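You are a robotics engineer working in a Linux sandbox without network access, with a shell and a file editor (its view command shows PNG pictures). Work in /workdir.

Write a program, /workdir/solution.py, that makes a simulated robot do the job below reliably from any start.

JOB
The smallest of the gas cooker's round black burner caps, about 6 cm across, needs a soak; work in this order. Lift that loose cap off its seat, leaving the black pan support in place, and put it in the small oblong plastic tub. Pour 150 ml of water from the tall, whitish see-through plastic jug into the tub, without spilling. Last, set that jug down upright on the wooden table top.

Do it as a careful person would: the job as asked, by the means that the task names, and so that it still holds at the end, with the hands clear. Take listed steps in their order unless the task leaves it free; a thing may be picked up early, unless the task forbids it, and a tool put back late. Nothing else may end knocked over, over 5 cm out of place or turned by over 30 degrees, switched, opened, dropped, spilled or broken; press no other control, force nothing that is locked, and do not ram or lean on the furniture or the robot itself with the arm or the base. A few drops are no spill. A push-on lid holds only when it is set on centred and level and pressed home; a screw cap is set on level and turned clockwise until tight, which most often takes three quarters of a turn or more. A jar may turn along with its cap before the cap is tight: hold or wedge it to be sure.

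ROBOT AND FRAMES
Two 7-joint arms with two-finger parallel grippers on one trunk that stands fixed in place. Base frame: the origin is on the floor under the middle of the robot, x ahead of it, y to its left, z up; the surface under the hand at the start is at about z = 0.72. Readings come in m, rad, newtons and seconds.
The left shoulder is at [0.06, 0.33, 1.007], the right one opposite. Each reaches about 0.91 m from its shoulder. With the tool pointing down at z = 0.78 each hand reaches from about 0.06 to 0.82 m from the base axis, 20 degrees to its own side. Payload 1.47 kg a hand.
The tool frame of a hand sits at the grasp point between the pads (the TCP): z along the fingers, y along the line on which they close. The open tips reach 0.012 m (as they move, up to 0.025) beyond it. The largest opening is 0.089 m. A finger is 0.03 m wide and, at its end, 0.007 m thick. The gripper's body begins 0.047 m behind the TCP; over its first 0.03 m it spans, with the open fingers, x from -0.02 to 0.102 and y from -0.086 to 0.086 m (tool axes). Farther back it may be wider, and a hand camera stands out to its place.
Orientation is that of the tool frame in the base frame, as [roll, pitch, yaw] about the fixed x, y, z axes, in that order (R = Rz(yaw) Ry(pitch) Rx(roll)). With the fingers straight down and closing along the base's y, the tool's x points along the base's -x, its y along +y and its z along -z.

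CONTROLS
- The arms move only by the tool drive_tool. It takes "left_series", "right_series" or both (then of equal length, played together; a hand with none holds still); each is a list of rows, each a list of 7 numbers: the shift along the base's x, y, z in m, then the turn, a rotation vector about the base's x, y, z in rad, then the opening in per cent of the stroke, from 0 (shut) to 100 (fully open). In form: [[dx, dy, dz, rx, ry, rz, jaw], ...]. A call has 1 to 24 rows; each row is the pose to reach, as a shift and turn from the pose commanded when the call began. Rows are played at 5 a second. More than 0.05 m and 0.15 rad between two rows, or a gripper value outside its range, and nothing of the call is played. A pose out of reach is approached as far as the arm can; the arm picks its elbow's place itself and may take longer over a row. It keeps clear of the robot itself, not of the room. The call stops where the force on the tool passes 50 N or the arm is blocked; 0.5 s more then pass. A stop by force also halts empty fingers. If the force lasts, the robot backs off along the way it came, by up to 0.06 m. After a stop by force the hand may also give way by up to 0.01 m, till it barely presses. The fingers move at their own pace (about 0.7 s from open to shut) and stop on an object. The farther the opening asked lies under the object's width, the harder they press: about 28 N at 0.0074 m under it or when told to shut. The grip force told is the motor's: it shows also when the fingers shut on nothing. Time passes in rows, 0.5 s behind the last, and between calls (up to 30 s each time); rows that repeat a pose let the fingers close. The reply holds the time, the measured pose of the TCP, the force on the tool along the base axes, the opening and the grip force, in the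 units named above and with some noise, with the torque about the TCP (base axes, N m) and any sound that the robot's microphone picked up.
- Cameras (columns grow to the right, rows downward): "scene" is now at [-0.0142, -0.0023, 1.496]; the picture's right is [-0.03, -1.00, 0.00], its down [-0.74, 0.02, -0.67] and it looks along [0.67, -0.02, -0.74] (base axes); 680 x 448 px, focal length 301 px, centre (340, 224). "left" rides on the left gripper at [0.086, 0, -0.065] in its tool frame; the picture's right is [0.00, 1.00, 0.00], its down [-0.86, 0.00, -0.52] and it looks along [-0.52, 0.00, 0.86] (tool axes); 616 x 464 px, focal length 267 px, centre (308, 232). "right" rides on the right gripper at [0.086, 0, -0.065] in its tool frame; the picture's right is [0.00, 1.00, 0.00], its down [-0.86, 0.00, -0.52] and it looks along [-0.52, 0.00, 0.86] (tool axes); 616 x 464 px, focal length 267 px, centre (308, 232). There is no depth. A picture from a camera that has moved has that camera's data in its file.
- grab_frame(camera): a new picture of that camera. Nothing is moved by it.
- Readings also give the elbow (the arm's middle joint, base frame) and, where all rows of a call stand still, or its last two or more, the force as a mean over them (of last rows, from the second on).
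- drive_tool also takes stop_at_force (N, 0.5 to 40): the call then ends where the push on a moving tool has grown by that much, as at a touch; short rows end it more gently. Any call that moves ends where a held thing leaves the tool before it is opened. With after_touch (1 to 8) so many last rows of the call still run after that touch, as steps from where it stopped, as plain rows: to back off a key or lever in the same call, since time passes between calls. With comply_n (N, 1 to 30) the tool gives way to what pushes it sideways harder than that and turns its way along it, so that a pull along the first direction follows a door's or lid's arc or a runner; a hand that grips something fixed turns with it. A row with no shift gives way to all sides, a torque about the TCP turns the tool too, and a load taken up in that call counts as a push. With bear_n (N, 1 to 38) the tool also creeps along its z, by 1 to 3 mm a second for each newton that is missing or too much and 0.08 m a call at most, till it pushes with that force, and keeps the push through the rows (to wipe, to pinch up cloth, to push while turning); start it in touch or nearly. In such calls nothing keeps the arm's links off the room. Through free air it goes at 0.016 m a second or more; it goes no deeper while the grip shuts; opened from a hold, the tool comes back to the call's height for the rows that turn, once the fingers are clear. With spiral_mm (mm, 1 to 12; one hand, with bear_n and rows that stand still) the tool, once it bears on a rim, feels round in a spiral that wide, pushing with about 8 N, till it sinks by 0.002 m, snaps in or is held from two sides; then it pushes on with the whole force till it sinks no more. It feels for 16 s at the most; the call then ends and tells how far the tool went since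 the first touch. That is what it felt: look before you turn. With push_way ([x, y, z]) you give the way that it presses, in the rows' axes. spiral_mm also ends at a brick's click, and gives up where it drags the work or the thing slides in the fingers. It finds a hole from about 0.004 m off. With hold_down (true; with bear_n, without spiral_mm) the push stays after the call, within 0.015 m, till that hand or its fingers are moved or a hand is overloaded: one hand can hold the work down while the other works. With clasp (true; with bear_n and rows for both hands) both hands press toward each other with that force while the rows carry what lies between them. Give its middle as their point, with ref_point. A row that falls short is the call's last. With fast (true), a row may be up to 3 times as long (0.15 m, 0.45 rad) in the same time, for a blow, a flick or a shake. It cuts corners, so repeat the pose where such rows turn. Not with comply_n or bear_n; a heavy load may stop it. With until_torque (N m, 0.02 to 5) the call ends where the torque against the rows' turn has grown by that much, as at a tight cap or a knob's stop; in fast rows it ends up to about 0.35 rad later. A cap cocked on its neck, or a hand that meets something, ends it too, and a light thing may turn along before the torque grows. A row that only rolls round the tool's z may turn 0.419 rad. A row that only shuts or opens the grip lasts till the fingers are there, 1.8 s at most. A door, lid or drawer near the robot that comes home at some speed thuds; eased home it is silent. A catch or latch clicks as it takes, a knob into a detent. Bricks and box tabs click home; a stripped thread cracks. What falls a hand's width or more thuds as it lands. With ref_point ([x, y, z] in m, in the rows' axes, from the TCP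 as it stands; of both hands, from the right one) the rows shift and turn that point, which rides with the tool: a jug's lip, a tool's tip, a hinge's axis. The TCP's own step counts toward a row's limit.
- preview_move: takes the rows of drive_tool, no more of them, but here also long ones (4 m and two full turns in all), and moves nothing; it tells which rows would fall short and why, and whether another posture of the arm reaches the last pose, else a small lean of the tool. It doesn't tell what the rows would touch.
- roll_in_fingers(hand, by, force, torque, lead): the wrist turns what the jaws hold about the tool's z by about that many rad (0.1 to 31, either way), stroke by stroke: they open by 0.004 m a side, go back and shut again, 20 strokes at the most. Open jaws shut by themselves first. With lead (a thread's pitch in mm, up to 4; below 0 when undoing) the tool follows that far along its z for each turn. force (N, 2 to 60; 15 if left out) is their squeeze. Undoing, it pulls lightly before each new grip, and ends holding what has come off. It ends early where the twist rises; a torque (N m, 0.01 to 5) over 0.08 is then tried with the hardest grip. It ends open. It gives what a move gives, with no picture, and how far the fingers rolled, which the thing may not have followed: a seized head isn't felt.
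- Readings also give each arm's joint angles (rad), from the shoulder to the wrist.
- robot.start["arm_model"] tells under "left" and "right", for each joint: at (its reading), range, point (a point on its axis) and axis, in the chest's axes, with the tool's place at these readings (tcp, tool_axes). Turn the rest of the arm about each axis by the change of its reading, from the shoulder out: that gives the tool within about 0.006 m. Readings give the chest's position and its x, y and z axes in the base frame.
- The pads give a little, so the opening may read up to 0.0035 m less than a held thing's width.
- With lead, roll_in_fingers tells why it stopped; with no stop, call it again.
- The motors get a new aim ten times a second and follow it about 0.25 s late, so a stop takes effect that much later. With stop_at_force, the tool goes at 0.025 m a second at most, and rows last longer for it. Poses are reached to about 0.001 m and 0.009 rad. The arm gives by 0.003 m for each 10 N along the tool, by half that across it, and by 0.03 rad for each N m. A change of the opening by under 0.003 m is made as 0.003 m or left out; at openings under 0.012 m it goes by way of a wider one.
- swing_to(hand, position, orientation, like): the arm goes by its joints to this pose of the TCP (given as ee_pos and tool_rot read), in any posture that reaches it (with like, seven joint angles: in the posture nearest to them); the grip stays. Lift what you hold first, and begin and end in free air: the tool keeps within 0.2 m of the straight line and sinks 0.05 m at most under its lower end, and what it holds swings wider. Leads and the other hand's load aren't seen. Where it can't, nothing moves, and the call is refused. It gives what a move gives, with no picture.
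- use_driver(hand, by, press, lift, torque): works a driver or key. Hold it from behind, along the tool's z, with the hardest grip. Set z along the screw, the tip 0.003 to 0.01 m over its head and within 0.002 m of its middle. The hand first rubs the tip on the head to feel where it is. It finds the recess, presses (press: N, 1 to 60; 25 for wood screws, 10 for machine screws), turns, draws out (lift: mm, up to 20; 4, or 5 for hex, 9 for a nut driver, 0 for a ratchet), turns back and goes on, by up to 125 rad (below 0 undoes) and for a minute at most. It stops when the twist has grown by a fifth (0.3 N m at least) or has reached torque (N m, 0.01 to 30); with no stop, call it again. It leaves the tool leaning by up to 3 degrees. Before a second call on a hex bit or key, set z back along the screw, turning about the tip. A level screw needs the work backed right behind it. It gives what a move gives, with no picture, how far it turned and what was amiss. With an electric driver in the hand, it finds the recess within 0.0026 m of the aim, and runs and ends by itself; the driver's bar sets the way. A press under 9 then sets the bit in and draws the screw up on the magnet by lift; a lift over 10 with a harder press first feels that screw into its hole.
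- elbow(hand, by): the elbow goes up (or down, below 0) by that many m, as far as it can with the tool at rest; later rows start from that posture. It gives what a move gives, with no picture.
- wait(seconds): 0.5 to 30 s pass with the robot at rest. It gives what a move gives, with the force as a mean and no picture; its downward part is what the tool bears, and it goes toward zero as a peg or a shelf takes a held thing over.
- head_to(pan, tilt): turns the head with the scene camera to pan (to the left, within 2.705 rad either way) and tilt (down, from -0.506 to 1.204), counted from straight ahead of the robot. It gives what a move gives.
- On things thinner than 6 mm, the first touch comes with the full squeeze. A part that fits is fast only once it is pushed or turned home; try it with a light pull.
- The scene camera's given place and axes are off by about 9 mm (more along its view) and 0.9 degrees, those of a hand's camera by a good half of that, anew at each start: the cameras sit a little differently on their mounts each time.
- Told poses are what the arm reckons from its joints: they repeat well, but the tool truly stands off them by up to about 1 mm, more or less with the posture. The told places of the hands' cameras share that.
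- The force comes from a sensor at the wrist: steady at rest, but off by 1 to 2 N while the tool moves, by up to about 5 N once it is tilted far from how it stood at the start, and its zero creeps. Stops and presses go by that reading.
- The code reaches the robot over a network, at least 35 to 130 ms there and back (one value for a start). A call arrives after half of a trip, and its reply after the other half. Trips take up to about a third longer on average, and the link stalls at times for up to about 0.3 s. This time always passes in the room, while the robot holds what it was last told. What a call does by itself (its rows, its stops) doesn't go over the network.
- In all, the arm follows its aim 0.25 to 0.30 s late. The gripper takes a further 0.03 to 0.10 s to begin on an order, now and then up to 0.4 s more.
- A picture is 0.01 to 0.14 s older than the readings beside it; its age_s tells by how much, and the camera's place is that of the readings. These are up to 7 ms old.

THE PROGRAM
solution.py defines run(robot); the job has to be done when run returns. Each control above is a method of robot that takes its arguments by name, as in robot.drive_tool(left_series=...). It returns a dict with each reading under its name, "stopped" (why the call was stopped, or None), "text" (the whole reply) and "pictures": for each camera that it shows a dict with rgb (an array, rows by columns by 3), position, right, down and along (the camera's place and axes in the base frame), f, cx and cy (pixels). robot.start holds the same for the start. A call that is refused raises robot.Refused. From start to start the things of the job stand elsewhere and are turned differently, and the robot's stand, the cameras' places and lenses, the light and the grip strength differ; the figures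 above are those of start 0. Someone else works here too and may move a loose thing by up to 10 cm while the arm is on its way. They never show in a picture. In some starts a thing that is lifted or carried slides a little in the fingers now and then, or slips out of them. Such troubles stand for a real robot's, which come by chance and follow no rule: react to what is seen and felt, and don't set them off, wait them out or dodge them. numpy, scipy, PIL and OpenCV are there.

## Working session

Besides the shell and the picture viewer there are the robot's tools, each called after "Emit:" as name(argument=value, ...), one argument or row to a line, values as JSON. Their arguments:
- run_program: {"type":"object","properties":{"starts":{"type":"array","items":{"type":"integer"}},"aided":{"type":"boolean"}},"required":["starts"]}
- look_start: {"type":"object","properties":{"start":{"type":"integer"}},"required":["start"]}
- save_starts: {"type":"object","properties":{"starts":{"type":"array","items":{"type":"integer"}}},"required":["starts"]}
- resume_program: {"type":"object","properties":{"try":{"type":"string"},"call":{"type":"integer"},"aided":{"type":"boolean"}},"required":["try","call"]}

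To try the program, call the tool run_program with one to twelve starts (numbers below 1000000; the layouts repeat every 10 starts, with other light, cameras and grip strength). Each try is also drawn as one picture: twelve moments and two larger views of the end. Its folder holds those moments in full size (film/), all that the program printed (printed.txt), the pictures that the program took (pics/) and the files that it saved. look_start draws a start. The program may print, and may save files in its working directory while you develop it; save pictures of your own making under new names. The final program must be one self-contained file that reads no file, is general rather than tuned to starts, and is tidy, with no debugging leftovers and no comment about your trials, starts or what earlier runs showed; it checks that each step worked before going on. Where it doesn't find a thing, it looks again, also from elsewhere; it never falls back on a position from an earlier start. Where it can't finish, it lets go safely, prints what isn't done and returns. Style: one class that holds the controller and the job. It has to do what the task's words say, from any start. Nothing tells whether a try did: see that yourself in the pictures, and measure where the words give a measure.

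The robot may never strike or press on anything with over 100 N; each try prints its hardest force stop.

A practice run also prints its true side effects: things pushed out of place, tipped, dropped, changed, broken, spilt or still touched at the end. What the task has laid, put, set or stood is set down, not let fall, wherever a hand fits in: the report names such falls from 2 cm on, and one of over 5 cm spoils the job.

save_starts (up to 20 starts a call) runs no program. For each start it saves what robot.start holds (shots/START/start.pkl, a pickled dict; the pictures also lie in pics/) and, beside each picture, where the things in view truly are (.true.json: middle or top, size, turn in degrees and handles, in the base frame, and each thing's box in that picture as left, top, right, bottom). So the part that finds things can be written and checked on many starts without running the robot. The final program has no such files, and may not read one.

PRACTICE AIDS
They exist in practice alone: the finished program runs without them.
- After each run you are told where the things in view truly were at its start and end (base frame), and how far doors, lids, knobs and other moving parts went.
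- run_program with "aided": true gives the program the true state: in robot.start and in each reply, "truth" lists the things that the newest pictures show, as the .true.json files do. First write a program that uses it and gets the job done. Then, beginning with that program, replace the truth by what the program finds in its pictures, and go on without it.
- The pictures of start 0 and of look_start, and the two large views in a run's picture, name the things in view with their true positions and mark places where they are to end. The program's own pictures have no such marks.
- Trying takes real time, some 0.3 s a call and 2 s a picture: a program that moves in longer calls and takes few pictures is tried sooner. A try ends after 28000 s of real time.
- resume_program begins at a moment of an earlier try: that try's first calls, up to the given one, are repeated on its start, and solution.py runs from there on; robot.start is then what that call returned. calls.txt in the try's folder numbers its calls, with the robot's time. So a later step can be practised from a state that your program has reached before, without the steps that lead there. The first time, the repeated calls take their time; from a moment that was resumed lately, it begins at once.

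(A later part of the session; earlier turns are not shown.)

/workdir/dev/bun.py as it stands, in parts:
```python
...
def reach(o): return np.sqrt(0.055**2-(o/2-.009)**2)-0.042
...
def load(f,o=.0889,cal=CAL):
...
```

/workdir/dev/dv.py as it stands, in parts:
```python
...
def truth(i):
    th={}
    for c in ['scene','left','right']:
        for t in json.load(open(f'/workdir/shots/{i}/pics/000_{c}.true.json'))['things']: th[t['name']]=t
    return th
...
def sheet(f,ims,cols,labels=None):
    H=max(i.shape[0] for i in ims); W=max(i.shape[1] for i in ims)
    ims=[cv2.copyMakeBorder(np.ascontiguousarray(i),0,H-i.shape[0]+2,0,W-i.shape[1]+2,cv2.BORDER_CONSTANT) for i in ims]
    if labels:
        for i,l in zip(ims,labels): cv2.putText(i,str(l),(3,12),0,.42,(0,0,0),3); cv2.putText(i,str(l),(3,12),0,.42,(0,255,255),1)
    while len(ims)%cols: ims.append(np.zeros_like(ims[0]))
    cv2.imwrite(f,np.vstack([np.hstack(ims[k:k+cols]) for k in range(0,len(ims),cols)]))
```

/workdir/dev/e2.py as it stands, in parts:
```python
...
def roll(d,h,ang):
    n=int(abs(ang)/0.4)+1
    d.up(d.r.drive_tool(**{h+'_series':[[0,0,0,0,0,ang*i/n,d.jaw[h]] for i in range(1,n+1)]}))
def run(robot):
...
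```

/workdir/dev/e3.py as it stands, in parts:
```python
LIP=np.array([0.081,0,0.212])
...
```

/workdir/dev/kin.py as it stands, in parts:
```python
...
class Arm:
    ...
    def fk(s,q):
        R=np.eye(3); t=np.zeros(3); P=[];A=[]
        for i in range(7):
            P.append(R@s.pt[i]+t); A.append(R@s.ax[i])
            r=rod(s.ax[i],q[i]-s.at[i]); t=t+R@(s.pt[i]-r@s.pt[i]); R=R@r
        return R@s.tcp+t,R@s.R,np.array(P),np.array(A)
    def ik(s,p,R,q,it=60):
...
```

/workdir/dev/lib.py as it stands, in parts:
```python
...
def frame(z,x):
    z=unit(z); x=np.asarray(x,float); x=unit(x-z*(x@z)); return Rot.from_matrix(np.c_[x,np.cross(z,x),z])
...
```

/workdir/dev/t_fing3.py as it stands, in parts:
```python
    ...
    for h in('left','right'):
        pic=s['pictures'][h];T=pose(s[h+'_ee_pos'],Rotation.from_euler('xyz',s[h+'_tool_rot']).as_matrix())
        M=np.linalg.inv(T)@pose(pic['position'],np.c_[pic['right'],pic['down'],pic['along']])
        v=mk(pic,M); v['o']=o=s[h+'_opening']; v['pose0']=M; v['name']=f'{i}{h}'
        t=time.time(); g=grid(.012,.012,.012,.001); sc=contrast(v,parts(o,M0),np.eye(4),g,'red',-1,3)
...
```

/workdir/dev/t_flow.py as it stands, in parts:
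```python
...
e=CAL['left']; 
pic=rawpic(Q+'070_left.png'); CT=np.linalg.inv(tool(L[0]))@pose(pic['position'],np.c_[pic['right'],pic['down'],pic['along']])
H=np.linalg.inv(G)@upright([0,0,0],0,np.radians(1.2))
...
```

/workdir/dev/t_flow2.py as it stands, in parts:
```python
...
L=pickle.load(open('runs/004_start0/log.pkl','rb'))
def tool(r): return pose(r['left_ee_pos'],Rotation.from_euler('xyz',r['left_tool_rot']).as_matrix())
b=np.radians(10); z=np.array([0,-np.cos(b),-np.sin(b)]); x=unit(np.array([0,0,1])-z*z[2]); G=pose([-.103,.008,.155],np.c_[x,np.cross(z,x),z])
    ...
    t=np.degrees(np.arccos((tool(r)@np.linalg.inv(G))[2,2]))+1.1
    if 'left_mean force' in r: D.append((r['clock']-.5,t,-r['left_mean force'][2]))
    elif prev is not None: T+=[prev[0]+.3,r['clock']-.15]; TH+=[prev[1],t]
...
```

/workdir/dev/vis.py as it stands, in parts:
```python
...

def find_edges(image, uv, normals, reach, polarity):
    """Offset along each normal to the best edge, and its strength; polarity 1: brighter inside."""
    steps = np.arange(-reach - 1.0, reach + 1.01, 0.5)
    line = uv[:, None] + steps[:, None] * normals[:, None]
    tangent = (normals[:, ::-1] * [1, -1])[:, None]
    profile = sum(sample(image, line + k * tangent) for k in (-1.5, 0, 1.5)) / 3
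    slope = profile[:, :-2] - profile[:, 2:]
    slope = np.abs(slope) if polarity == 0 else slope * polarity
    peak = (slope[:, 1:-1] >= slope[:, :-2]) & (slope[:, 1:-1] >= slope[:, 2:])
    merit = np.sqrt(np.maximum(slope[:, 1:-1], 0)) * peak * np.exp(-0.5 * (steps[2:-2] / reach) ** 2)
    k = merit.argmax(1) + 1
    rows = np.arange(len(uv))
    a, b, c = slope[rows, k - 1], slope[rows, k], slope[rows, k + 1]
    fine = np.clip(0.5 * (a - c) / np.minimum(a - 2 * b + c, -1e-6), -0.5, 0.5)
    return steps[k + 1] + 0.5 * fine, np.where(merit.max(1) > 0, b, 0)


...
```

View /workdir/dev/p.png

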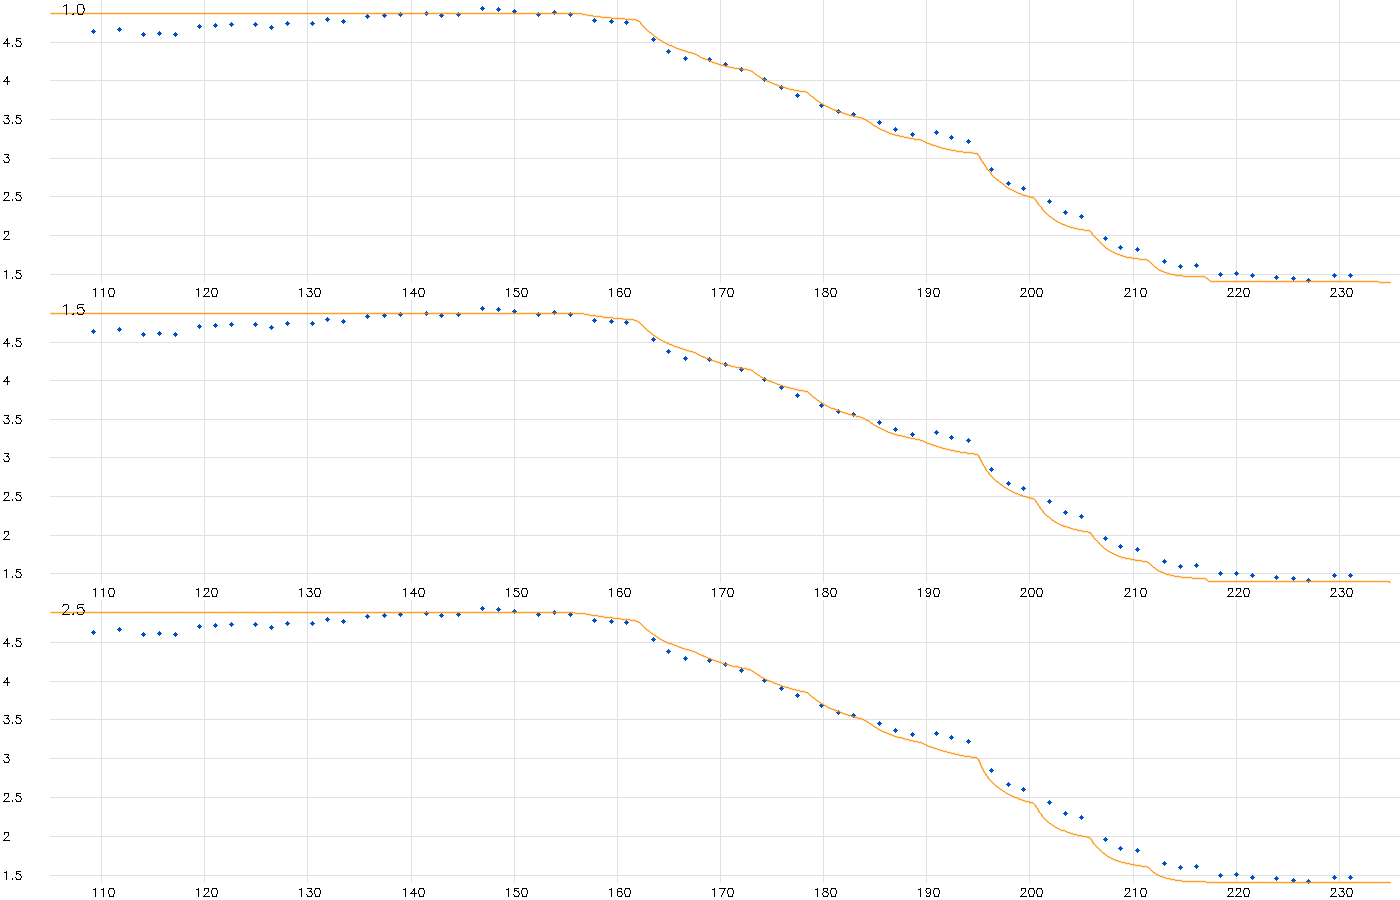

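```bash
cd /workdir && cat > dev/feas2.py <<'EOF'
import sys; sys.path.insert(0,'dev')
from kin import *
from lib import frame
np.set_printoptions(precision=2,suppress=True,linewidth=200)
st=pickle.load(open('shots/0/start.pkl','rb'))
def track(a,q,poses):
    worst=0; m=9
    p0,M0,_,_=a.fk(q); R0=Rot.from_matrix(M0)
    for p,R in poses:
        w=(R*R0.inv()).as_rotvec(); n=int(max(np.linalg.norm(p-p0)/0.04,np.linalg.norm(w)/0.12))+1
        for i in range(1,n+1):
            q,e=a.ik(p0+(p-p0)*i/n,(Rot.from_rotvec(w*i/n)*R0).as_matrix(),q,40); worst=max(worst,e); m=min(m,np.min(np.minimum(q-a.lim[:,0],a.lim[:,1]-q)))
        p0,R0=p,R
    return q,worst,m
a=Arm(st,'right'); print(a.lim.T)
def dn(d): t=np.radians(d); return frame([0,0,-1],[np.cos(t),np.sin(t),0])
q=np.array(st['right_joint angles']); pk=np.array([.36,-.36,1.03])
q,e,m=track(a,q,[(pk,dn(180)),(pk,dn(90)),(pk,dn(0)),(pk,dn(-90))]); print('park',q,e,m,a.fk(q)[2].round(3))
for z in(.74,.84,.9,.95,1.0):
    out=[]
    for r in np.arange(.66,.76,.005):
        p=np.array([.06+r*np.cos(.37),-.33+r*np.sin(.37),z]); q2,e,m=track(a,q,[(p,dn(-45))])
        if e>.001: break
    print(z,'reach',round(r-.005,3),q2)
a=Arm(st,'left'); LIP=np.array([0.081,0,0.212]); g=np.array([-.102,.008,.153]); Rg=frame([0,-1,0],[0,0,1])
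q=np.array(st['left_joint angles']); q,e,m=track(a,q,[(np.array([.36,.55,1.02]),Rg)]); print('lpark',q,e,m)
RJ=Rot.from_euler('z',-4,degrees=True); O=np.array([.637,.026,.831])
q0,e,m=track(a,q,[(O+RJ.apply(g)+[0,.25,0],RJ*Rg),(O+RJ.apply(g),RJ*Rg)]); print('grasp',q0,e,m)
for tub in [(0.382,0.004),(0.273,-0.133),(0.447,0.44),(0.285,0.04),(.493,.039),(.468,.169),(.35,.3),(.36,.5),(.45,-.19)]:
    print(tub)
    for hd in (-90,-70,-50,-30,-10,10,30,50):
        ps=[]
        for t,z in ((0,1.08),(0,1.0),(25,.95),(50,.87),(80,.78)):
            R=Rot.from_euler('ZY',[hd,t],degrees=True); lip=np.array([*tub,z]); lip[:2]-=0.015*R.apply([0,1,0])[[1,0]]*[1,-1]
            ps.append((lip+R.apply(g-LIP),R*Rg))
        q1,e1,m1=track(a,q0,ps[:2]); q,e,m=track(a,q1,ps[2:]); P=a.fk(q)[2]
        print('  ',hd,'OK ' if max(e,e1)<.002 else 'bad',round(min(m,m1),2),q1,q,'wrist0',a.fk(q1)[2][5],'wrist',P[5],'elb',P[3])
EOF
python3 dev/feas2.py
```

```text
[[-3.05 -2.02 -3.05 -0.05 -3.05 -1.66 -3.05]
 [ 3.05  2.06  3.05  3.16  3.05  3.11  3.05]]
park [-0.32 -0.62  0.17  2.41  0.1   1.35  1.37] 0 0.3115172149986205 [[ 0.06 -0.33  1.01]
 [ 0.06 -0.33  1.01]
 [-0.1  -0.28  1.25]
 [-0.06 -0.28  1.27]
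 [ 0.29 -0.34  1.28]
 [ 0.29 -0.34  1.28]
 [ 0.36 -0.36  1.18]]
0.74 reach 0.725 [ 0.36  1.48  0.11  0.3  -0.11  1.36  1.17]
0.84 reach 0.72 [ 0.34  1.22  0.13  0.5  -0.12  1.42  1.19]
0.9 reach 0.71 [ 0.34  1.13  0.13  0.5  -0.12  1.51  1.19]
0.95 reach 0.695 [ 0.33  1.08  0.15  0.44 -0.14  1.62  1.19]
1.0 reach 0.675 [ 0.31  1.02  0.28  0.4  -0.24  1.73  1.21]
lpark [-0.51  0.77 -0.78  1.52  0.91  2.64 -2.84] 0 0.05212382101961621
grasp [ 0.51  0.46 -0.48  2.03  1.71  1.73 -2.43] 0 0.24959881856586996
(0.382, 0.004)
   -90 OK  0.04 [ 0.33  0.92 -0.21  1.27  0.35  2.54 -3.01] [ 0.69  1.12 -0.71  1.04  0.78  2.76 -1.66] wrist0 [0.64 0.21 1.02] wrist [0.64 0.12 1.03] elb [0.3  0.18 1.1 ]
   -70 OK  0.08 [ 0.41  0.63 -0.4   1.83  0.58  2.31 -2.98] [ 0.71  0.81 -0.66  1.61  0.89  2.48 -1.51] wrist0 [0.55 0.29 1.02] wrist [0.58 0.21 1.02] elb [0.26 0.2  1.18]
   -50 OK  0.15 [ 0.48  0.35 -0.52  2.31  0.79  2.08 -2.9 ] [ 0.65  0.5  -0.58  2.07  1.03  2.16 -1.38] wrist0 [0.44 0.33 1.01] wrist [0.49 0.27 1.02] elb [0.22 0.24 1.24]
   -30 OK  0.25 [ 0.56  0.01 -0.58  2.74  1.06  1.77 -2.8 ] [ 0.6   0.21 -0.5   2.47  1.24  1.84 -1.32] wrist0 [0.32 0.34 1.01] wrist [0.39 0.29 1.02] elb [0.16 0.29 1.28]
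   -10 bad 0.03 [ 0.33 -0.36 -0.09  3.11  1.62  1.51 -2.76] [ 0.58 -0.08 -0.36  2.8   1.6   1.53 -1.34] wrist0 [0.2  0.29 1.01] wrist [0.29 0.28 1.02] elb [0.09 0.33 1.3 ]
   10 bad 0.03 [ 1.19 -0.43 -0.24  3.12  2.66  1.12 -3.02] [ 1.67 -0.6  -1.19  2.94  2.16  0.87 -1.73] wrist0 [0.14 0.21 1.02] wrist [0.23 0.24 1.03] elb [0.12 0.47 1.26]
   30 bad 0.03 [ 0.93 -0.26  0.09  2.96  2.87  1.13 -2.97] [ 2.14 -1.14 -1.61  2.92  2.85  0.93 -2.77] wrist0 [0.16 0.17 1.03] wrist [0.22 0.2  0.99] elb [0.25 0.53 1.13]
   50 bad 0.03 [ 1.16 -0.14 -0.32  2.76  2.69  1.02 -2.91] [ 2.58 -1.32 -1.76  2.87  3.02  1.61 -3.02] wrist0 [0.23 0.15 1.04] wrist [0.17 0.15 0.96] elb [0.33 0.44 1.07]
(0.273, -0.133)
   -90 OK  0.23 [ 0.66  0.71 -0.24  1.65  0.67  2.32 -2.82] [ 0.91  0.88 -0.47  1.4   0.99  2.46 -1.3 ] wrist0 [0.53 0.09 1.01] wrist [0.53 0.   1.02] elb [0.24 0.14 1.16]
   -70 OK  0.26 [ 0.71  0.41 -0.32  2.18  0.88  2.05 -2.8 ] [ 0.86  0.57 -0.38  1.92  1.1   2.12 -1.26] wrist0 [0.44 0.16 1.01] wrist [0.46 0.09 1.02] elb [0.2  0.19 1.23]
   -50 OK  0.29 [ 0.77  0.11 -0.33  2.62  1.19  1.77 -2.77] [ 0.82  0.29 -0.29  2.33  1.32  1.81 -1.26] wrist0 [0.32 0.2  1.01] wrist [0.38 0.14 1.02] elb [0.16 0.24 1.27]
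   -30 OK  0.16 [ 0.91 -0.18 -0.18  2.95  1.75  1.47 -2.79] [ 0.9   0.05 -0.24  2.66  1.7   1.52 -1.31] wrist0 [0.21 0.2  1.01] wrist [0.28 0.16 1.02] elb [0.11 0.29 1.3 ]
   -10 OK  0.12 [ 1.12 -0.25  0.19  3.    2.68  1.24 -2.93] [ 1.11 -0.11 -0.15  2.83  2.31  1.27 -1.45] wrist0 [0.11 0.16 1.02] wrist [0.19 0.14 1.02] elb [0.08 0.32 1.3 ]
   10 bad 0.03 [ 0.97 -0.11  0.37  2.79  2.81  1.12 -2.93] [ 2.66 -1.17 -1.66  2.75  2.88  0.91 -2.79] wrist0 [0.12 0.09 1.03] wrist [0.19 0.11 0.99] elb [0.32 0.41 1.12]
   30 bad 0.03 [ 1.06  0.06  0.23  2.57  2.87  1.02 -2.98] [-0.13  1.35  1.38  2.71  3.02  1.52 -3.02] wrist0 [0.15 0.04 1.04] wrist [0.12 0.07 0.96] elb [0.35 0.32 1.06]
   50 bad 0.03 [-0.43 -1.69  1.68  1.59  3.02 -0.42 -1.3 ] [-0.27 -1.72  1.69  2.    3.02 -0.16  0.14] wrist0 [-0.1  -0.18  0.92] wrist [-0.04 -0.11  0.93] elb [-0.2   0.2   0.96]
(0.447, 0.44)
   -90 bad 0.03 [-0.36  1.88  2.99  0.42  1.47  2.77  1.31] [-0.29  1.7   2.1   0.25  2.66  3.05  3.02] wrist0 [0.67 0.54 0.93] wrist [0.69 0.46 0.96] elb [0.35 0.37 1.  ]
   -70 bad 0.03 [-0.86  1.4   1.07  0.61 -0.96  2.97 -3.02] [-0.32  1.55 -0.94  0.18  0.01  2.99 -2.68] wrist0 [0.59 0.7  1.03] wrist [0.66 0.56 1.  ] elb [0.32 0.46 0.98]
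   -50 OK  0.08 [-0.93  1.1   0.34  0.96 -0.15  2.69 -2.98] [-0.48  1.08 -0.27  0.94  0.22  2.72 -1.78] wrist0 [0.51 0.76 1.02] wrist [0.58 0.68 1.03] elb [0.3  0.47 1.1 ]
   -30 OK  0.04 [-0.89  0.76 -0.03  1.53  0.2   2.42 -3.01] [-0.46  0.86 -0.44  1.4   0.5   2.54 -1.67] wrist0 [0.39 0.76 1.02] wrist [0.48 0.72 1.03] elb [0.28 0.46 1.16]
   -10 OK  0.04 [-0.81  0.51 -0.28  1.98  0.43  2.23 -3.01] [-0.48  0.64 -0.5   1.82  0.7   2.34 -1.55] wrist0 [0.29 0.73 1.02] wrist [0.37 0.71 1.02] elb [0.24 0.45 1.21]
   10 OK  0.1 [-0.72  0.26 -0.48  2.41  0.64  2.05 -2.95] [-0.53  0.39 -0.51  2.21  0.88  2.11 -1.44] wrist0 [0.19 0.65 1.02] wrist [0.28 0.67 1.02] elb [0.18 0.43 1.26]
   30 OK  0.25 [ 0.05 -0.36 -1.37  2.86  0.73  1.59 -2.65] [-0.05  0.19 -1.03  2.58  1.12  1.94 -1.41] wrist0 [0.12 0.54 1.01] wrist [0.21 0.6  1.02] elb [0.14 0.38 1.29]
   50 bad 0.03 [-2.37 -0.94  1.31  3.13  1.4   2.53 -3.02] [-2.14 -0.44  1.14  2.93  1.57  2.   -1.37] wrist0 [0.11 0.46 1.01] wrist [0.17 0.5  1.02] elb [0.16 0.27 1.28]
(0.285, 0.04)
   -90 OK  0.04 [ 0.2   0.58 -0.03  1.85  0.22  2.28 -3.01] [ 0.59  0.65 -0.31  1.74  0.48  2.36 -1.59] wrist0 [0.54 0.25 1.02] wrist [0.54 0.16 1.03] elb [0.25 0.22 1.21]
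   -70 OK  0.04 [ 0.3   0.35 -0.3   2.25  0.43  2.12 -3.01] [ 0.57  0.45 -0.4   2.09  0.68  2.19 -1.51] wrist0 [0.45 0.32 1.02] wrist [0.48 0.24 1.02] elb [0.21 0.26 1.25]
   -50 OK  0.11 [ 0.49  0.09 -0.62  2.64  0.62  1.95 -2.94] [ 0.59  0.22 -0.53  2.45  0.87  1.99 -1.44] wrist0 [0.34 0.37 1.02] wrist [0.4  0.3  1.02] elb [0.16 0.29 1.28]
   -30 OK  0.05 [ 0.4  -0.38 -0.72  3.07  0.74  1.67 -2.71] [ 0.42 -0.09 -0.41  2.81  1.09  1.74 -1.37] wrist0 [0.21 0.38 1.01] wrist [0.3  0.33 1.02] elb [0.09 0.34 1.3 ]
   -10 bad 0.03 [-1.32 -1.49  1.49  3.13  1.31  3.08 -3.02] [-0.32 -0.46  0.46  3.13  1.57  1.79 -1.32] wrist0 [0.2  0.35 1.01] wrist [0.2  0.31 1.02] elb [-0.02  0.28  1.29]
   10 bad 0.03 [ 1.4  -0.8  -0.04  3.12  2.96  0.63 -3.02] [ 1.58 -1.54 -1.77  3.08  2.6   0.13 -2.97] wrist0 [0.09 0.2  1.07] wrist [0.21 0.29 0.98] elb [0.12 0.62 1.01]
   30 bad 0.03 [ 1.1  -0.55  0.11  3.11  2.95  0.94 -2.94] [ 2.1  -1.35 -1.86  3.12  2.7   1.02 -3.02] wrist0 [0.11 0.19 1.04] wrist [0.15 0.23 0.96] elb [0.25 0.55 1.06]
   50 bad 0.03 [ 1.06 -0.41 -0.17  3.05  2.75  1.06 -2.95] [ 2.83 -1.33 -1.82  3.09  3.02  2.05 -3.02] wrist0 [0.16 0.2  1.03] wrist [0.07 0.18 0.96] elb [0.35 0.37 1.07]
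(0.493, 0.039)
   -90 bad 0.34 [ 0.03  1.34  0.19  0.44  0.34  2.77 -2.63] [ 0.14  1.31  0.15  0.52  0.62  2.74 -1.01] wrist0 [0.71 0.28 1.03] wrist [0.7  0.22 1.02] elb [0.35 0.28 1.03]
   -70 OK  0.16 [ 0.21  0.98 -0.36  1.2   0.65  2.58 -2.89] [ 0.4   1.2  -0.69  0.9   1.19  2.75 -1.27] wrist0 [0.66 0.33 1.01] wrist [0.68 0.26 1.02] elb [0.34 0.25 1.08]
   -50 OK  0.19 [ 0.32  0.65 -0.49  1.84  0.82  2.29 -2.87] [ 0.51  0.85 -0.66  1.57  1.14  2.44 -1.32] wrist0 [0.55 0.37 1.01] wrist [0.6  0.31 1.02] elb [0.29 0.24 1.17]
   -30 OK  0.25 [ 0.44  0.34 -0.58  2.34  1.06  2.   -2.8 ] [ 0.52  0.53 -0.59  2.06  1.26  2.09 -1.27] wrist0 [0.43 0.37 1.01] wrist [0.5  0.33 1.02] elb [0.23 0.26 1.24]
   -10 OK  0.29 [ 0.58  0.01 -0.58  2.75  1.41  1.64 -2.76] [ 0.58  0.24 -0.55  2.45  1.51  1.74 -1.27] wrist0 [0.31 0.33 1.01] wrist [0.4  0.31 1.02] elb [0.17 0.29 1.28]
   10 OK  0.16 [ 0.76 -0.21 -0.35  2.97  2.12  1.31 -2.86] [ 0.78 -0.   -0.54  2.72  1.95  1.4  -1.35] wrist0 [0.23 0.25 1.01] wrist [0.32 0.27 1.02] elb [0.11 0.32 1.3 ]
   30 OK  0.03 [ 0.4  -0.15  0.54  2.88  3.02  1.19 -3.02] [ 1.09 -0.1  -0.52  2.79  2.62  1.17 -1.58] wrist0 [0.19 0.16 1.02] wrist [0.26 0.2  1.02] elb [0.09 0.33 1.3 ]
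   50 bad 0.03 [-0.64 -0.17  1.49  2.64  3.    1.02 -2.88] [-0.86  1.28  1.43  2.71  2.99  1.15 -2.96] wrist0 [0.24 0.11 1.04] wrist [0.28 0.18 0.98] elb [0.28 0.51 1.09]
(0.468, 0.169)
   -90 bad 0.03 [-0.05  2.01  3.02  0.47  0.32  2.97  0.22] [-0.15  1.89  2.54  0.48 -0.51  3.    0.33] wrist0 [0.69 0.35 0.87] wrist [0.7  0.34 0.92] elb [0.35 0.34 0.95]
   -70 OK  0.03 [-0.14  0.91 -0.1   1.27  0.25  2.54 -3.02] [ 0.26  1.08 -0.62  1.08  0.63  2.72 -1.71] wrist0 [0.64 0.45 1.02] wrist [0.67 0.36 1.03] elb [0.34 0.29 1.11]
   -50 OK  0.06 [-0.08  0.63 -0.32  1.8   0.49  2.31 -2.99] [ 0.26  0.79 -0.6   1.61  0.79  2.47 -1.55] wrist0 [0.53 0.49 1.02] wrist [0.59 0.42 1.02] elb [0.3  0.3  1.18]
   -30 OK  0.06 [ 0.21  0.42 -0.69  2.26  0.73  2.16 -3.  ] [ 0.42  0.61 -0.82  2.03  1.    2.31 -1.5 ] wrist0 [0.41 0.49 1.02] wrist [0.49 0.45 1.02] elb [0.26 0.28 1.23]
   -10 OK  0.21 [ 0.35  0.05 -0.85  2.7   0.95  1.85 -2.84] [ 0.39  0.26 -0.75  2.44  1.17  1.95 -1.37] wrist0 [0.3  0.46 1.01] wrist [0.38 0.44 1.02] elb [0.18 0.32 1.28]
   10 bad 0.03 [-1.42 -0.77  1.18  3.1   1.65  2.29 -2.79] [-1.39 -0.15  1.1   2.8   1.52  1.74 -1.34] wrist0 [0.2  0.38 1.01] wrist [0.29 0.4  1.02] elb [0.1 0.3 1.3]
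   30 bad 0.03 [ 0.95 -0.58 -0.65  3.13  2.32  0.96 -3.02] [ 1.41 -1.54 -1.57  2.81  2.32  0.04 -2.48] wrist0 [0.19 0.28 1.03] wrist [0.29 0.36 1.01] elb [0.06 0.63 1.02]
   50 bad 0.03 [ 0.62 -0.39 -0.09  3.07  2.74  1.12 -2.97] [ 1.57 -1.1  -1.55  2.98  2.76  0.81 -2.66] wrist0 [0.2  0.25 1.02] wrist [0.24 0.3  1.  ] elb [0.11 0.59 1.14]
(0.35, 0.3)
   -90 OK  0.13 [-0.83  1.04  0.84  1.36 -0.53  2.65 -2.9 ] [-0.41  0.79  0.38  1.51 -0.22  2.47 -1.65] wrist0 [0.6  0.52 1.01] wrist [0.6  0.41 1.03] elb [0.29 0.41 1.18]
   -70 OK  0.14 [-0.98  0.79  0.61  1.66 -0.23  2.42 -2.89] [-0.51  0.66  0.24  1.7   0.03  2.36 -1.58] wrist0 [0.52 0.59 1.01] wrist [0.55 0.5  1.02] elb [0.26 0.43 1.21]
   -50 OK  0.09 [-1.04  0.53  0.39  1.98 -0.    2.23 -2.95] [-0.65  0.51  0.16  1.94  0.24  2.23 -1.51] wrist0 [0.41 0.63 1.02] wrist [0.47 0.56 1.02] elb [0.21 0.44 1.24]
   -30 OK  0.03 [-1.    0.3   0.11  2.3   0.18  2.09 -3.02] [-0.73  0.34  0.05  2.22  0.43  2.11 -1.5 ] wrist0 [0.3  0.62 1.02] wrist [0.37 0.58 1.02] elb [0.17 0.43 1.27]
   -10 OK  0.11 [ 0.68 -0.3  -1.83  2.65  0.24  1.9  -2.76] [ 0.47  0.65 -1.33  2.44  0.68  2.34 -1.94] wrist0 [0.17 0.59 1.01] wrist [0.31 0.57 1.02] elb [0.25 0.29 1.23]
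   10 OK  0.1 [-0.27 -0.63 -1.34  3.01  0.15  1.76 -2.49] [-0.23 -0.15 -0.81  2.83  0.73  1.81 -1.39] wrist0 [0.07 0.51 1.  ] wrist [0.18 0.53 1.02] elb [0.04 0.36 1.3 ]
   30 bad 0.03 [-1.8  -0.38  0.19  3.13  0.46  1.98 -3.02] [-2.41 -1.54  1.63  2.9   0.65  3.06 -2.72] wrist0 [0.05 0.47 1.01] wrist [0.19 0.5  0.99] elb [0.31 0.17 1.01]
   50 bad 0.03 [ 0.79 -1.18  2.76  3.1   3.01 -0.44 -0.24] [ 0.57 -1.18  3.02  3.13  3.02 -0.42  1.4 ] wrist0 [0.02 0.3  0.87] wrist [0.05 0.32 0.86] elb [-0.19  0.48  1.07]
(0.36, 0.5)
   -90 bad 0.03 [-1.08  1.71  2.13  0.56 -2.04  3.08 -3.02] [-0.9   1.27  1.07  1.03 -1.11  2.9  -1.82] wrist0 [0.48 0.82 1.01] wrist [0.61 0.6  1.03] elb [0.27 0.53 1.07]
   -70 bad 0.03 [-1.16  1.5   1.45  0.71 -1.33  3.08 -3.02] [-1.08  1.33  1.11  0.94 -0.65  2.91 -1.32] wrist0 [0.5  0.8  1.02] wrist [0.55 0.72 1.02] elb [0.24 0.56 1.05]
   -50 OK  0.1 [-1.29  1.13  0.72  1.07 -0.49  2.73 -2.94] [-0.88  0.93  0.18  1.22 -0.13  2.59 -1.71] wrist0 [0.42 0.83 1.02] wrist [0.49 0.75 1.03] elb [0.24 0.53 1.14]
   -30 OK  0.03 [-1.31  0.8   0.29  1.5  -0.09  2.45 -3.  ] [-0.84  0.77 -0.13  1.48  0.18  2.46 -1.69] wrist0 [0.31 0.82 1.02] wrist [0.39 0.78 1.03] elb [0.22 0.51 1.18]
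   -10 OK  0.03 [-1.3   0.55  0.03  1.89  0.16  2.26 -3.02] [-0.91  0.6  -0.22  1.8   0.41  2.32 -1.59] wrist0 [0.2  0.79 1.02] wrist [0.29 0.77 1.03] elb [0.18 0.5  1.22]
   10 OK  0.03 [-1.25  0.33 -0.19  2.27  0.36  2.11 -3.02] [-0.99  0.4  -0.28  2.13  0.6   2.16 -1.51] wrist0 [0.11 0.71 1.02] wrist [0.19 0.73 1.02] elb [0.14 0.47 1.26]
   30 OK  0.27 [ 0.04 -0.48 -1.72  2.69  0.35  1.75 -2.57] [-0.21  0.47 -1.2   2.43  0.87  2.24 -1.67] wrist0 [0.03 0.6  1.  ] wrist [0.14 0.67 1.03] elb [0.2  0.41 1.26]
   50 OK  0.04 [-1.83 -0.27  0.06  3.03  0.71  1.88 -2.91] [-1.85 -0.1   0.37  2.81  1.01  1.83 -1.41] wrist0 [0.03 0.5  1.01] wrist [0.08 0.56 1.02] elb [0.07 0.35 1.3 ]
(0.45, -0.19)
   -90 bad 0.48 [ 0.06  1.58  1.37  0.61  0.    2.4  -1.77] [ 0.29  1.44  0.84  0.51  0.47  2.3  -0.5 ] wrist0 [0.67 0.11 0.96] wrist [0.64 0.04 0.99] elb [0.33 0.21 1.01]
   -70 OK  0.53 [ 0.54  0.93 -0.3   1.31  1.09  2.34 -2.52] [ 0.57  1.21 -0.31  0.81  1.42  2.37 -0.79] wrist0 [0.61 0.12 1.  ] wrist [0.63 0.05 0.99] elb [0.31 0.19 1.06]
   -50 OK  0.46 [ 0.66  0.57 -0.33  1.94  1.26  1.99 -2.6 ] [ 0.7   0.78 -0.34  1.58  1.43  2.03 -1.02] wrist0 [0.49 0.16 1.01] wrist [0.55 0.09 1.01] elb [0.26 0.19 1.18]
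   -30 OK  0.41 [ 0.8   0.3  -0.29  2.36  1.61  1.64 -2.65] [ 0.77  0.5  -0.28  2.03  1.65  1.68 -1.11] wrist0 [0.37 0.15 1.01] wrist [0.45 0.11 1.01] elb [0.2  0.21 1.24]
   -10 OK  0.28 [ 0.97  0.16 -0.15  2.55  2.18  1.33 -2.77] [ 0.86  0.32 -0.18  2.29  2.05  1.36 -1.24] wrist0 [0.27 0.1  1.01] wrist [0.35 0.09 1.02] elb [0.16 0.23 1.27]
   10 OK  0.04 [ 1.13  0.2   0.    2.46  2.85  1.11 -3.01] [ 0.93  0.25 -0.01  2.35  2.6   1.1  -1.47] wrist0 [0.2  0.02 1.02] wrist [0.28 0.04 1.02] elb [0.13 0.23 1.28]
   30 bad 0.03 [ 1.11  0.33  0.01  2.19  2.88  0.93 -2.97] [-0.24  1.34  1.39  2.24  3.01  0.95 -2.97] wrist0 [ 0.24 -0.03  1.03] wrist [0.29 0.01 0.98] elb [0.35 0.35 1.07]
   50 bad 0.05 [ 0.99  0.5   0.08  1.84  2.81  0.66 -2.92] [ 0.01  1.44  1.34  2.14  3.01  1.44 -3.  ] wrist0 [ 0.3  -0.09  1.06] wrist [ 0.24 -0.04  0.94] elb [0.35 0.28 1.03]
```

```bash
cd /workdir && cat > dev/core.py <<'EOF'
"""Puts the cooker's smallest burner cap in the tub, pours 150 ml on it and stands the jug on the table.

Things are located by fitting their known shapes to the edges in the pictures. The water is measured
by its line inside the jug, before and after each pour; the wrist's force sensor is the cross-check.
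Lengths are in m, angles in rad, volumes in ml, and poses are 4 x 4 matrices in the base frame.
"""
import cv2
import numpy as np
from scipy.spatial.transform import Rotation

UP = np.array([0.0, 0.0, 1.0])


# ---------------------------------------------------------------------------------------- geometry

def unit(v):
    return np.asarray(v, float) / np.linalg.norm(v)


def wrap(angle, period=2 * np.pi):
    return (angle + period / 2) % period - period / 2


def turn(vector):
    return Rotation.from_rotvec(np.array(vector, float)).as_matrix()


def turn_of(axes):
    return Rotation.from_matrix(axes).as_rotvec()


def pose(place=(0, 0, 0), axes=np.eye(3)):
    m = np.eye(4)
    m[:3, :3], m[:3, 3] = axes, place
    return m


def upright(place, yaw=0.0, tilt=0.0):
    """The pose of a thing that faces along yaw and is tipped forward by tilt."""
    return pose(place, turn([0, 0, yaw]) @ turn([0, tilt, 0]))


def yaw_of(m):
    return float(np.arctan2(-m[0, 1], m[1, 1]))


def tilt_of(m):
    return float(np.arctan2(-m[2, 0], m[2, 2]))


def raised(m, by):
    return pose(by * UP) @ m


def at_height(m, z):
    return raised(m, z - m[2, 3])


def apart(a, b):
    """The level distance between two poses."""
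    return float(np.linalg.norm(a[:2, 3] - b[:2, 3]))


def moved(m, points):
    return np.asarray(points, float) @ m[:3, :3].T + m[:3, 3]


def between(a, b, step, angle):
    """Poses that lead from a to b in steps no longer than those given."""
    shift, spin = b[:3, 3] - a[:3, 3], turn_of(b[:3, :3] @ a[:3, :3].T)
    n = int(max(np.linalg.norm(shift) / step, np.linalg.norm(spin) / angle)) + 1
    return [pose(a[:3, 3] + shift * k / n, turn(spin * k / n) @ a[:3, :3]) for k in range(1, n + 1)]


def ring(radius, z, n=48):
    a = np.linspace(0, 2 * np.pi, n, endpoint=False)
    return np.c_[radius * np.cos(a), radius * np.sin(a), np.full(n, z)]


def box(xs, ys, zs):
    return np.stack(np.meshgrid(xs, ys, zs, indexing="ij"), -1).reshape(-1, 3).astype(float)


def grid(reach, step):
    return box(*(np.arange(-round(r / step), round(r / step) + 1) * step for r in reach))


def oblong(half_x, half_y, corner, z):
    arc = ring(corner, z, 24)
    return arc + np.sign(arc + [1e-9, 1e-9, 0]) * [half_x - corner, half_y - corner, 0]


# ------------------------------------------------------------------------------------------ shapes
# A shape is a list of convex parts, the colour channel in which it stands out, and whether it is
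# lighter (1) or darker (-1) than its surroundings. Its origin is the middle of its underside.

def jug_radius(z):
    return 0.05255 + 0.0436 * z


def jug_parts():
    """Body, spout (along x) and the handle, which is open at its lower end."""
    body = np.vstack([ring(0.0495, 0.002, 72)] + [ring(jug_radius(z), z, 72) for z in (0.006, 0.212)])
    spout = np.vstack([box([0.081], [-0.002, 0.002], [0.212]), box([0.046], [-0.041, 0.041], [0.212]),
                       [[0.0605, 0, 0.186]]])
    outer = [(-0.1049, 0.0528), (-0.1087, 0.168), (-0.1067, 0.1785), (-0.101, 0.187), (-0.0925, 0.1925),
             (-0.0824, 0.1948), (-0.058, 0.1948)]
    inner = [(-0.0945, 0.0528), (-0.0982, 0.168), (-0.097, 0.174), (-0.0935, 0.1795), (-0.0885, 0.183),
             (-0.0824, 0.1845), (-0.058, 0.1845)]
    cuts = [np.vstack([box([x], [-0.00875, 0.00875], [z]) for x, z in pair]) for pair in zip(outer, inner)]
    return [body, spout] + [np.vstack(pair) for pair in zip(cuts, cuts[1:])]


def finger_advance(opening):
    """How much farther the fingers reach than when they are wide open."""
    return float(np.sqrt(0.055 ** 2 - (opening / 2 - 0.009) ** 2) - 0.042)


def finger_boxes(opening, sizes):
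    """Boxes on both fingers in the tool frame, each given by half width, span from the pad, span in z."""
    return [box([-x, x], side * (opening / 2 + np.array(ys)), np.array(zs) + finger_advance(opening))
            for side in (-1, 1) for x, ys, zs in sizes]


FINGER = [(0.01355, (0, 0.0009), (-0.026, 0.0115)), (0.016, (0.0009, 0.00715), (-0.028, 0.0108)),
          (0.00765, (0.0009, 0.0143), (-0.028, 0.0018))]
FINGER_WITH_LINKS = [(0.0175, (-0.001, 0.0105), (-0.05, 0.0135)), (0.017, (0, 0.019), (-0.06, -0.025)),
                     (0.013, (0.005, 0.058), (-0.07, -0.046))]
HAND_OUTLINE = np.vstack([oblong(0.04, 0.086, 0.02, 0), box([0.07, 0.105], [-0.025, 0.025], [0])])

CAP_RADIUS, TUB_HEIGHT = 0.0322, 0.042
CAP = dict(parts=[np.vstack([ring(CAP_RADIUS, 0.002), ring(CAP_RADIUS - 0.001, 0.008), ring(0.017, 0.011)])],
           channel="red", polarity=-1)
TUB = dict(parts=[np.vstack([oblong(0.0606, 0.088, 0.0236, TUB_HEIGHT), oblong(0.0606, 0.088, 0.0236, 0.040),
                             oblong(0.045, 0.071, 0.0166, 0.001)])], channel="blue", polarity=1)
JUG = dict(parts=jug_parts(), channel="blue", polarity=1)
JUG_BODY = dict(JUG, parts=JUG["parts"][:1])
JUG_SKIN = np.vstack([ring(jug_radius(z), z, 24) for z in np.linspace(0, 0.212, 22)] + JUG["parts"][1:])
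JUG_LIP = np.array([0.081, 0.0, 0.212])
JUG_CREST = (0.0578, 0.190)         # x and z of the ridge that the water crosses into the spout
HANDLE_GRIP = pose([-0.102, 0.008, 0.153], np.array([[0, -1, 0], [0, 0, -1], [1, 0, 0]]))


def water(tilt, x, z):
    """What the tipped jug holds when the surface passes through its point (x, 0, z)."""
    layers = np.arange(0.0031, 0.212, 0.0002)
    radius = jug_radius(layers) - 0.002
    edge = np.clip((x + (layers - z) / np.tan(max(tilt, 0.005))) / radius, -1, 1)
    return float((radius ** 2 * (np.arccos(edge) - edge * np.sqrt(1 - edge ** 2))).sum() * 0.0002 * 1e6)


TILTS = np.radians(np.arange(5.0, 90.0, 0.5))
CAPACITIES = np.array([water(tilt, *JUG_CREST) for tilt in TILTS])


def capacity(tilt):
    return float(np.interp(tilt, TILTS, CAPACITIES))


def brim_tilt(volume):
    """The tilt at which this much water is about to run out."""
    return float(np.interp(-volume, -CAPACITIES, TILTS))


# ------------------------------------------------------------------------------------------ vision

def project(view, points):
    q = (np.asarray(points, float) - view["pose"][:3, 3]) @ view["pose"][:3, :3]
    return q[..., :2] / np.maximum(q[..., 2:], 1e-3) * view["f"] + view["centre"]


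def sample(image, uv):
    """The picture at the pixels uv, an array of rows by columns by 2; zero outside it."""
    return cv2.remap(image, np.clip(uv, -9, 9999).astype(np.float32), None, cv2.INTER_LINEAR)


def paint(view, image, points, value):
    hull = cv2.convexHull(np.clip(project(view, points), -5000, 5000).astype(np.int32))
    cv2.fillConvexPoly(image, hull, value)


def outline(view, shape, at, spacing):
    """Points on the silhouette of a shape, in its own frame, and their outward normals in the picture."""
    hulls = []
    for part in shape["parts"]:
        uv = project(view, moved(at, part))
        order = cv2.convexHull(uv.astype(np.float32), returnPoints=False)[:, 0]
        hulls.append((part[order], uv[order], np.roll(uv[order], -1, 0) - uv[order]))
    points, normals = [], []
    for k, (corners, _, sides) in enumerate(hulls):
        length = np.linalg.norm(sides, axis=1) + 1e-9
        ends = np.cumsum(length)
        along = np.linspace(0, ends[-1], int(min(ends[-1] / spacing, 1200)) + 4, endpoint=False)
        i = np.searchsorted(ends, along, side="right")
        share = ((along - ends[i]) / length[i] + 1)[:, None]
        p = corners[i] * (1 - share) + corners[(i + 1) % len(corners)] * share
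        n = sides[i, ::-1] * [1, -1] / length[i, None]
        beyond = project(view, moved(at, p)) + n
        bare = np.ones(len(p), bool)
        for _, uv, edges in hulls[:k] + hulls[k + 1:]:
            out = edges[:, ::-1] * [1, -1]
            bare &= (beyond @ out.T > (uv * out).sum(1)).any(1)
        points.append(p[bare])
        normals.append(n[bare])
    return np.vstack(points), np.vstack(normals)


def contrast(view, shape, at, shifts, gap):
    """For each shift of a shape: how well its outline parts light from dark, from -1 to 1."""
    pixels = max(1.5, gap * view["f"] / np.linalg.norm(at[:3, 3] - view["pose"][:3, 3]))
    p, n = outline(view, shape, at, 1.5 * pixels)
    uv = project(view, moved(at, p) + shifts[:, None])
    image = view[shape["channel"]]
    step = (sample(image, uv - pixels * n) - sample(image, uv + pixels * n)) * shape["polarity"]
    return (np.clip(step / 40, -1, 1) * sample(view["clear"], uv)).mean(1)


def search(views, shape, guesses, reach, step):
    """The pose with the best contrast on a grid round the guesses, and that contrast."""
    for shifts, gap in ((grid(reach, step), 0.7 * step), (grid(np.minimum(reach, step), step / 3), 0.35 * step)):
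        scores = np.array([sum(contrast(view, shape, at, shifts, gap) for view in views) for at in guesses])
        i, k = np.unravel_index(scores.argmax(), scores.shape)
        guesses = [pose(shifts[k]) @ guesses[i]]
    return guesses[0], float(scores.max()) / len(views)


def find_edges(image, uv, normals, reach, polarity):
    """The offset along each normal to the best edge within reach, and that edge's strength."""
    steps = np.arange(-reach - 1.0, reach + 1.01, 0.5)
    line = uv[:, None] + steps[:, None] * normals[:, None]
    tangent = (normals[:, ::-1] * [1, -1])[:, None]
    profile = sum(sample(image, line + k * tangent) for k in (-1.5, 0, 1.5)) / 3
    slope = (profile[:, :-2] - profile[:, 2:]) * polarity
    peak = (slope[:, 1:-1] >= slope[:, :-2]) & (slope[:, 1:-1] >= slope[:, 2:])
    merit = np.sqrt(np.maximum(slope[:, 1:-1], 0)) * peak * np.exp(-0.5 * (steps[2:-2] / reach) ** 2)
    k = merit.argmax(1) + 1
    a, b, c = (slope[np.arange(len(uv)), k + d] for d in (-1, 0, 1))
    fine = np.clip(0.5 * (a - c) / np.minimum(a - 2 * b + c, -1e-6), -0.5, 0.5)
    return steps[k + 1] + 0.5 * fine, np.where(merit.max(1) > 0, b, 0)


def fit(views, shape, guess, spread, pivot=(0, 0, 0), reach=8.0):
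    """Moves a shape until its outline lies on edges. Gives its pose and the share that does.

    spread tells how far the guess may be off, along and about the shape's axes through the pivot.
    """
    def placed(x):
        axes = turn(x[3:] * spread[3:])
        return guess @ pose(x[:3] * spread[:3] + pivot - axes @ pivot, axes)

    x = np.zeros(6)
    for pixels in np.maximum(np.round(np.geomspace(reach, 1.5, 8)), 2):
        at, nudged = placed(x), [placed(x + 0.01 * e) for e in np.eye(6)]
        found = []
        for view in views:
            p, n = outline(view, shape, at, 3.0)
            uv = project(view, moved(at, p))
            seen = sample(view["clear"], uv[None])[0] > 0.99
            if seen.sum() > 10:
                p, n, uv = p[seen], n[seen], uv[seen]
                rates = [((project(view, moved(m, p)) - uv) * n).sum(1) * 100 for m in nudged]
                found.append(np.c_[(*find_edges(view[shape["channel"]], uv, n, pixels, shape["polarity"]), *rates)])
        if not found:
            return guess, 0.0
        found = np.vstack(found)
        offset, strength, rate = found[:, 0], found[:, 1], found[:, 2:]
        trust = np.clip((strength - 1.5) / 6, 0, 1) / (0.5 * pixels) ** 2
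        step = np.zeros(6)
        for scale in (1.0, 0.6, 0.4, 0.3, 0.3):
            weight = trust / (1 + ((offset - rate @ step) / (scale * pixels)) ** 2) ** 2
            step = np.linalg.solve(rate.T @ (rate * weight[:, None]) + np.eye(6), rate.T @ (weight * offset) - x)
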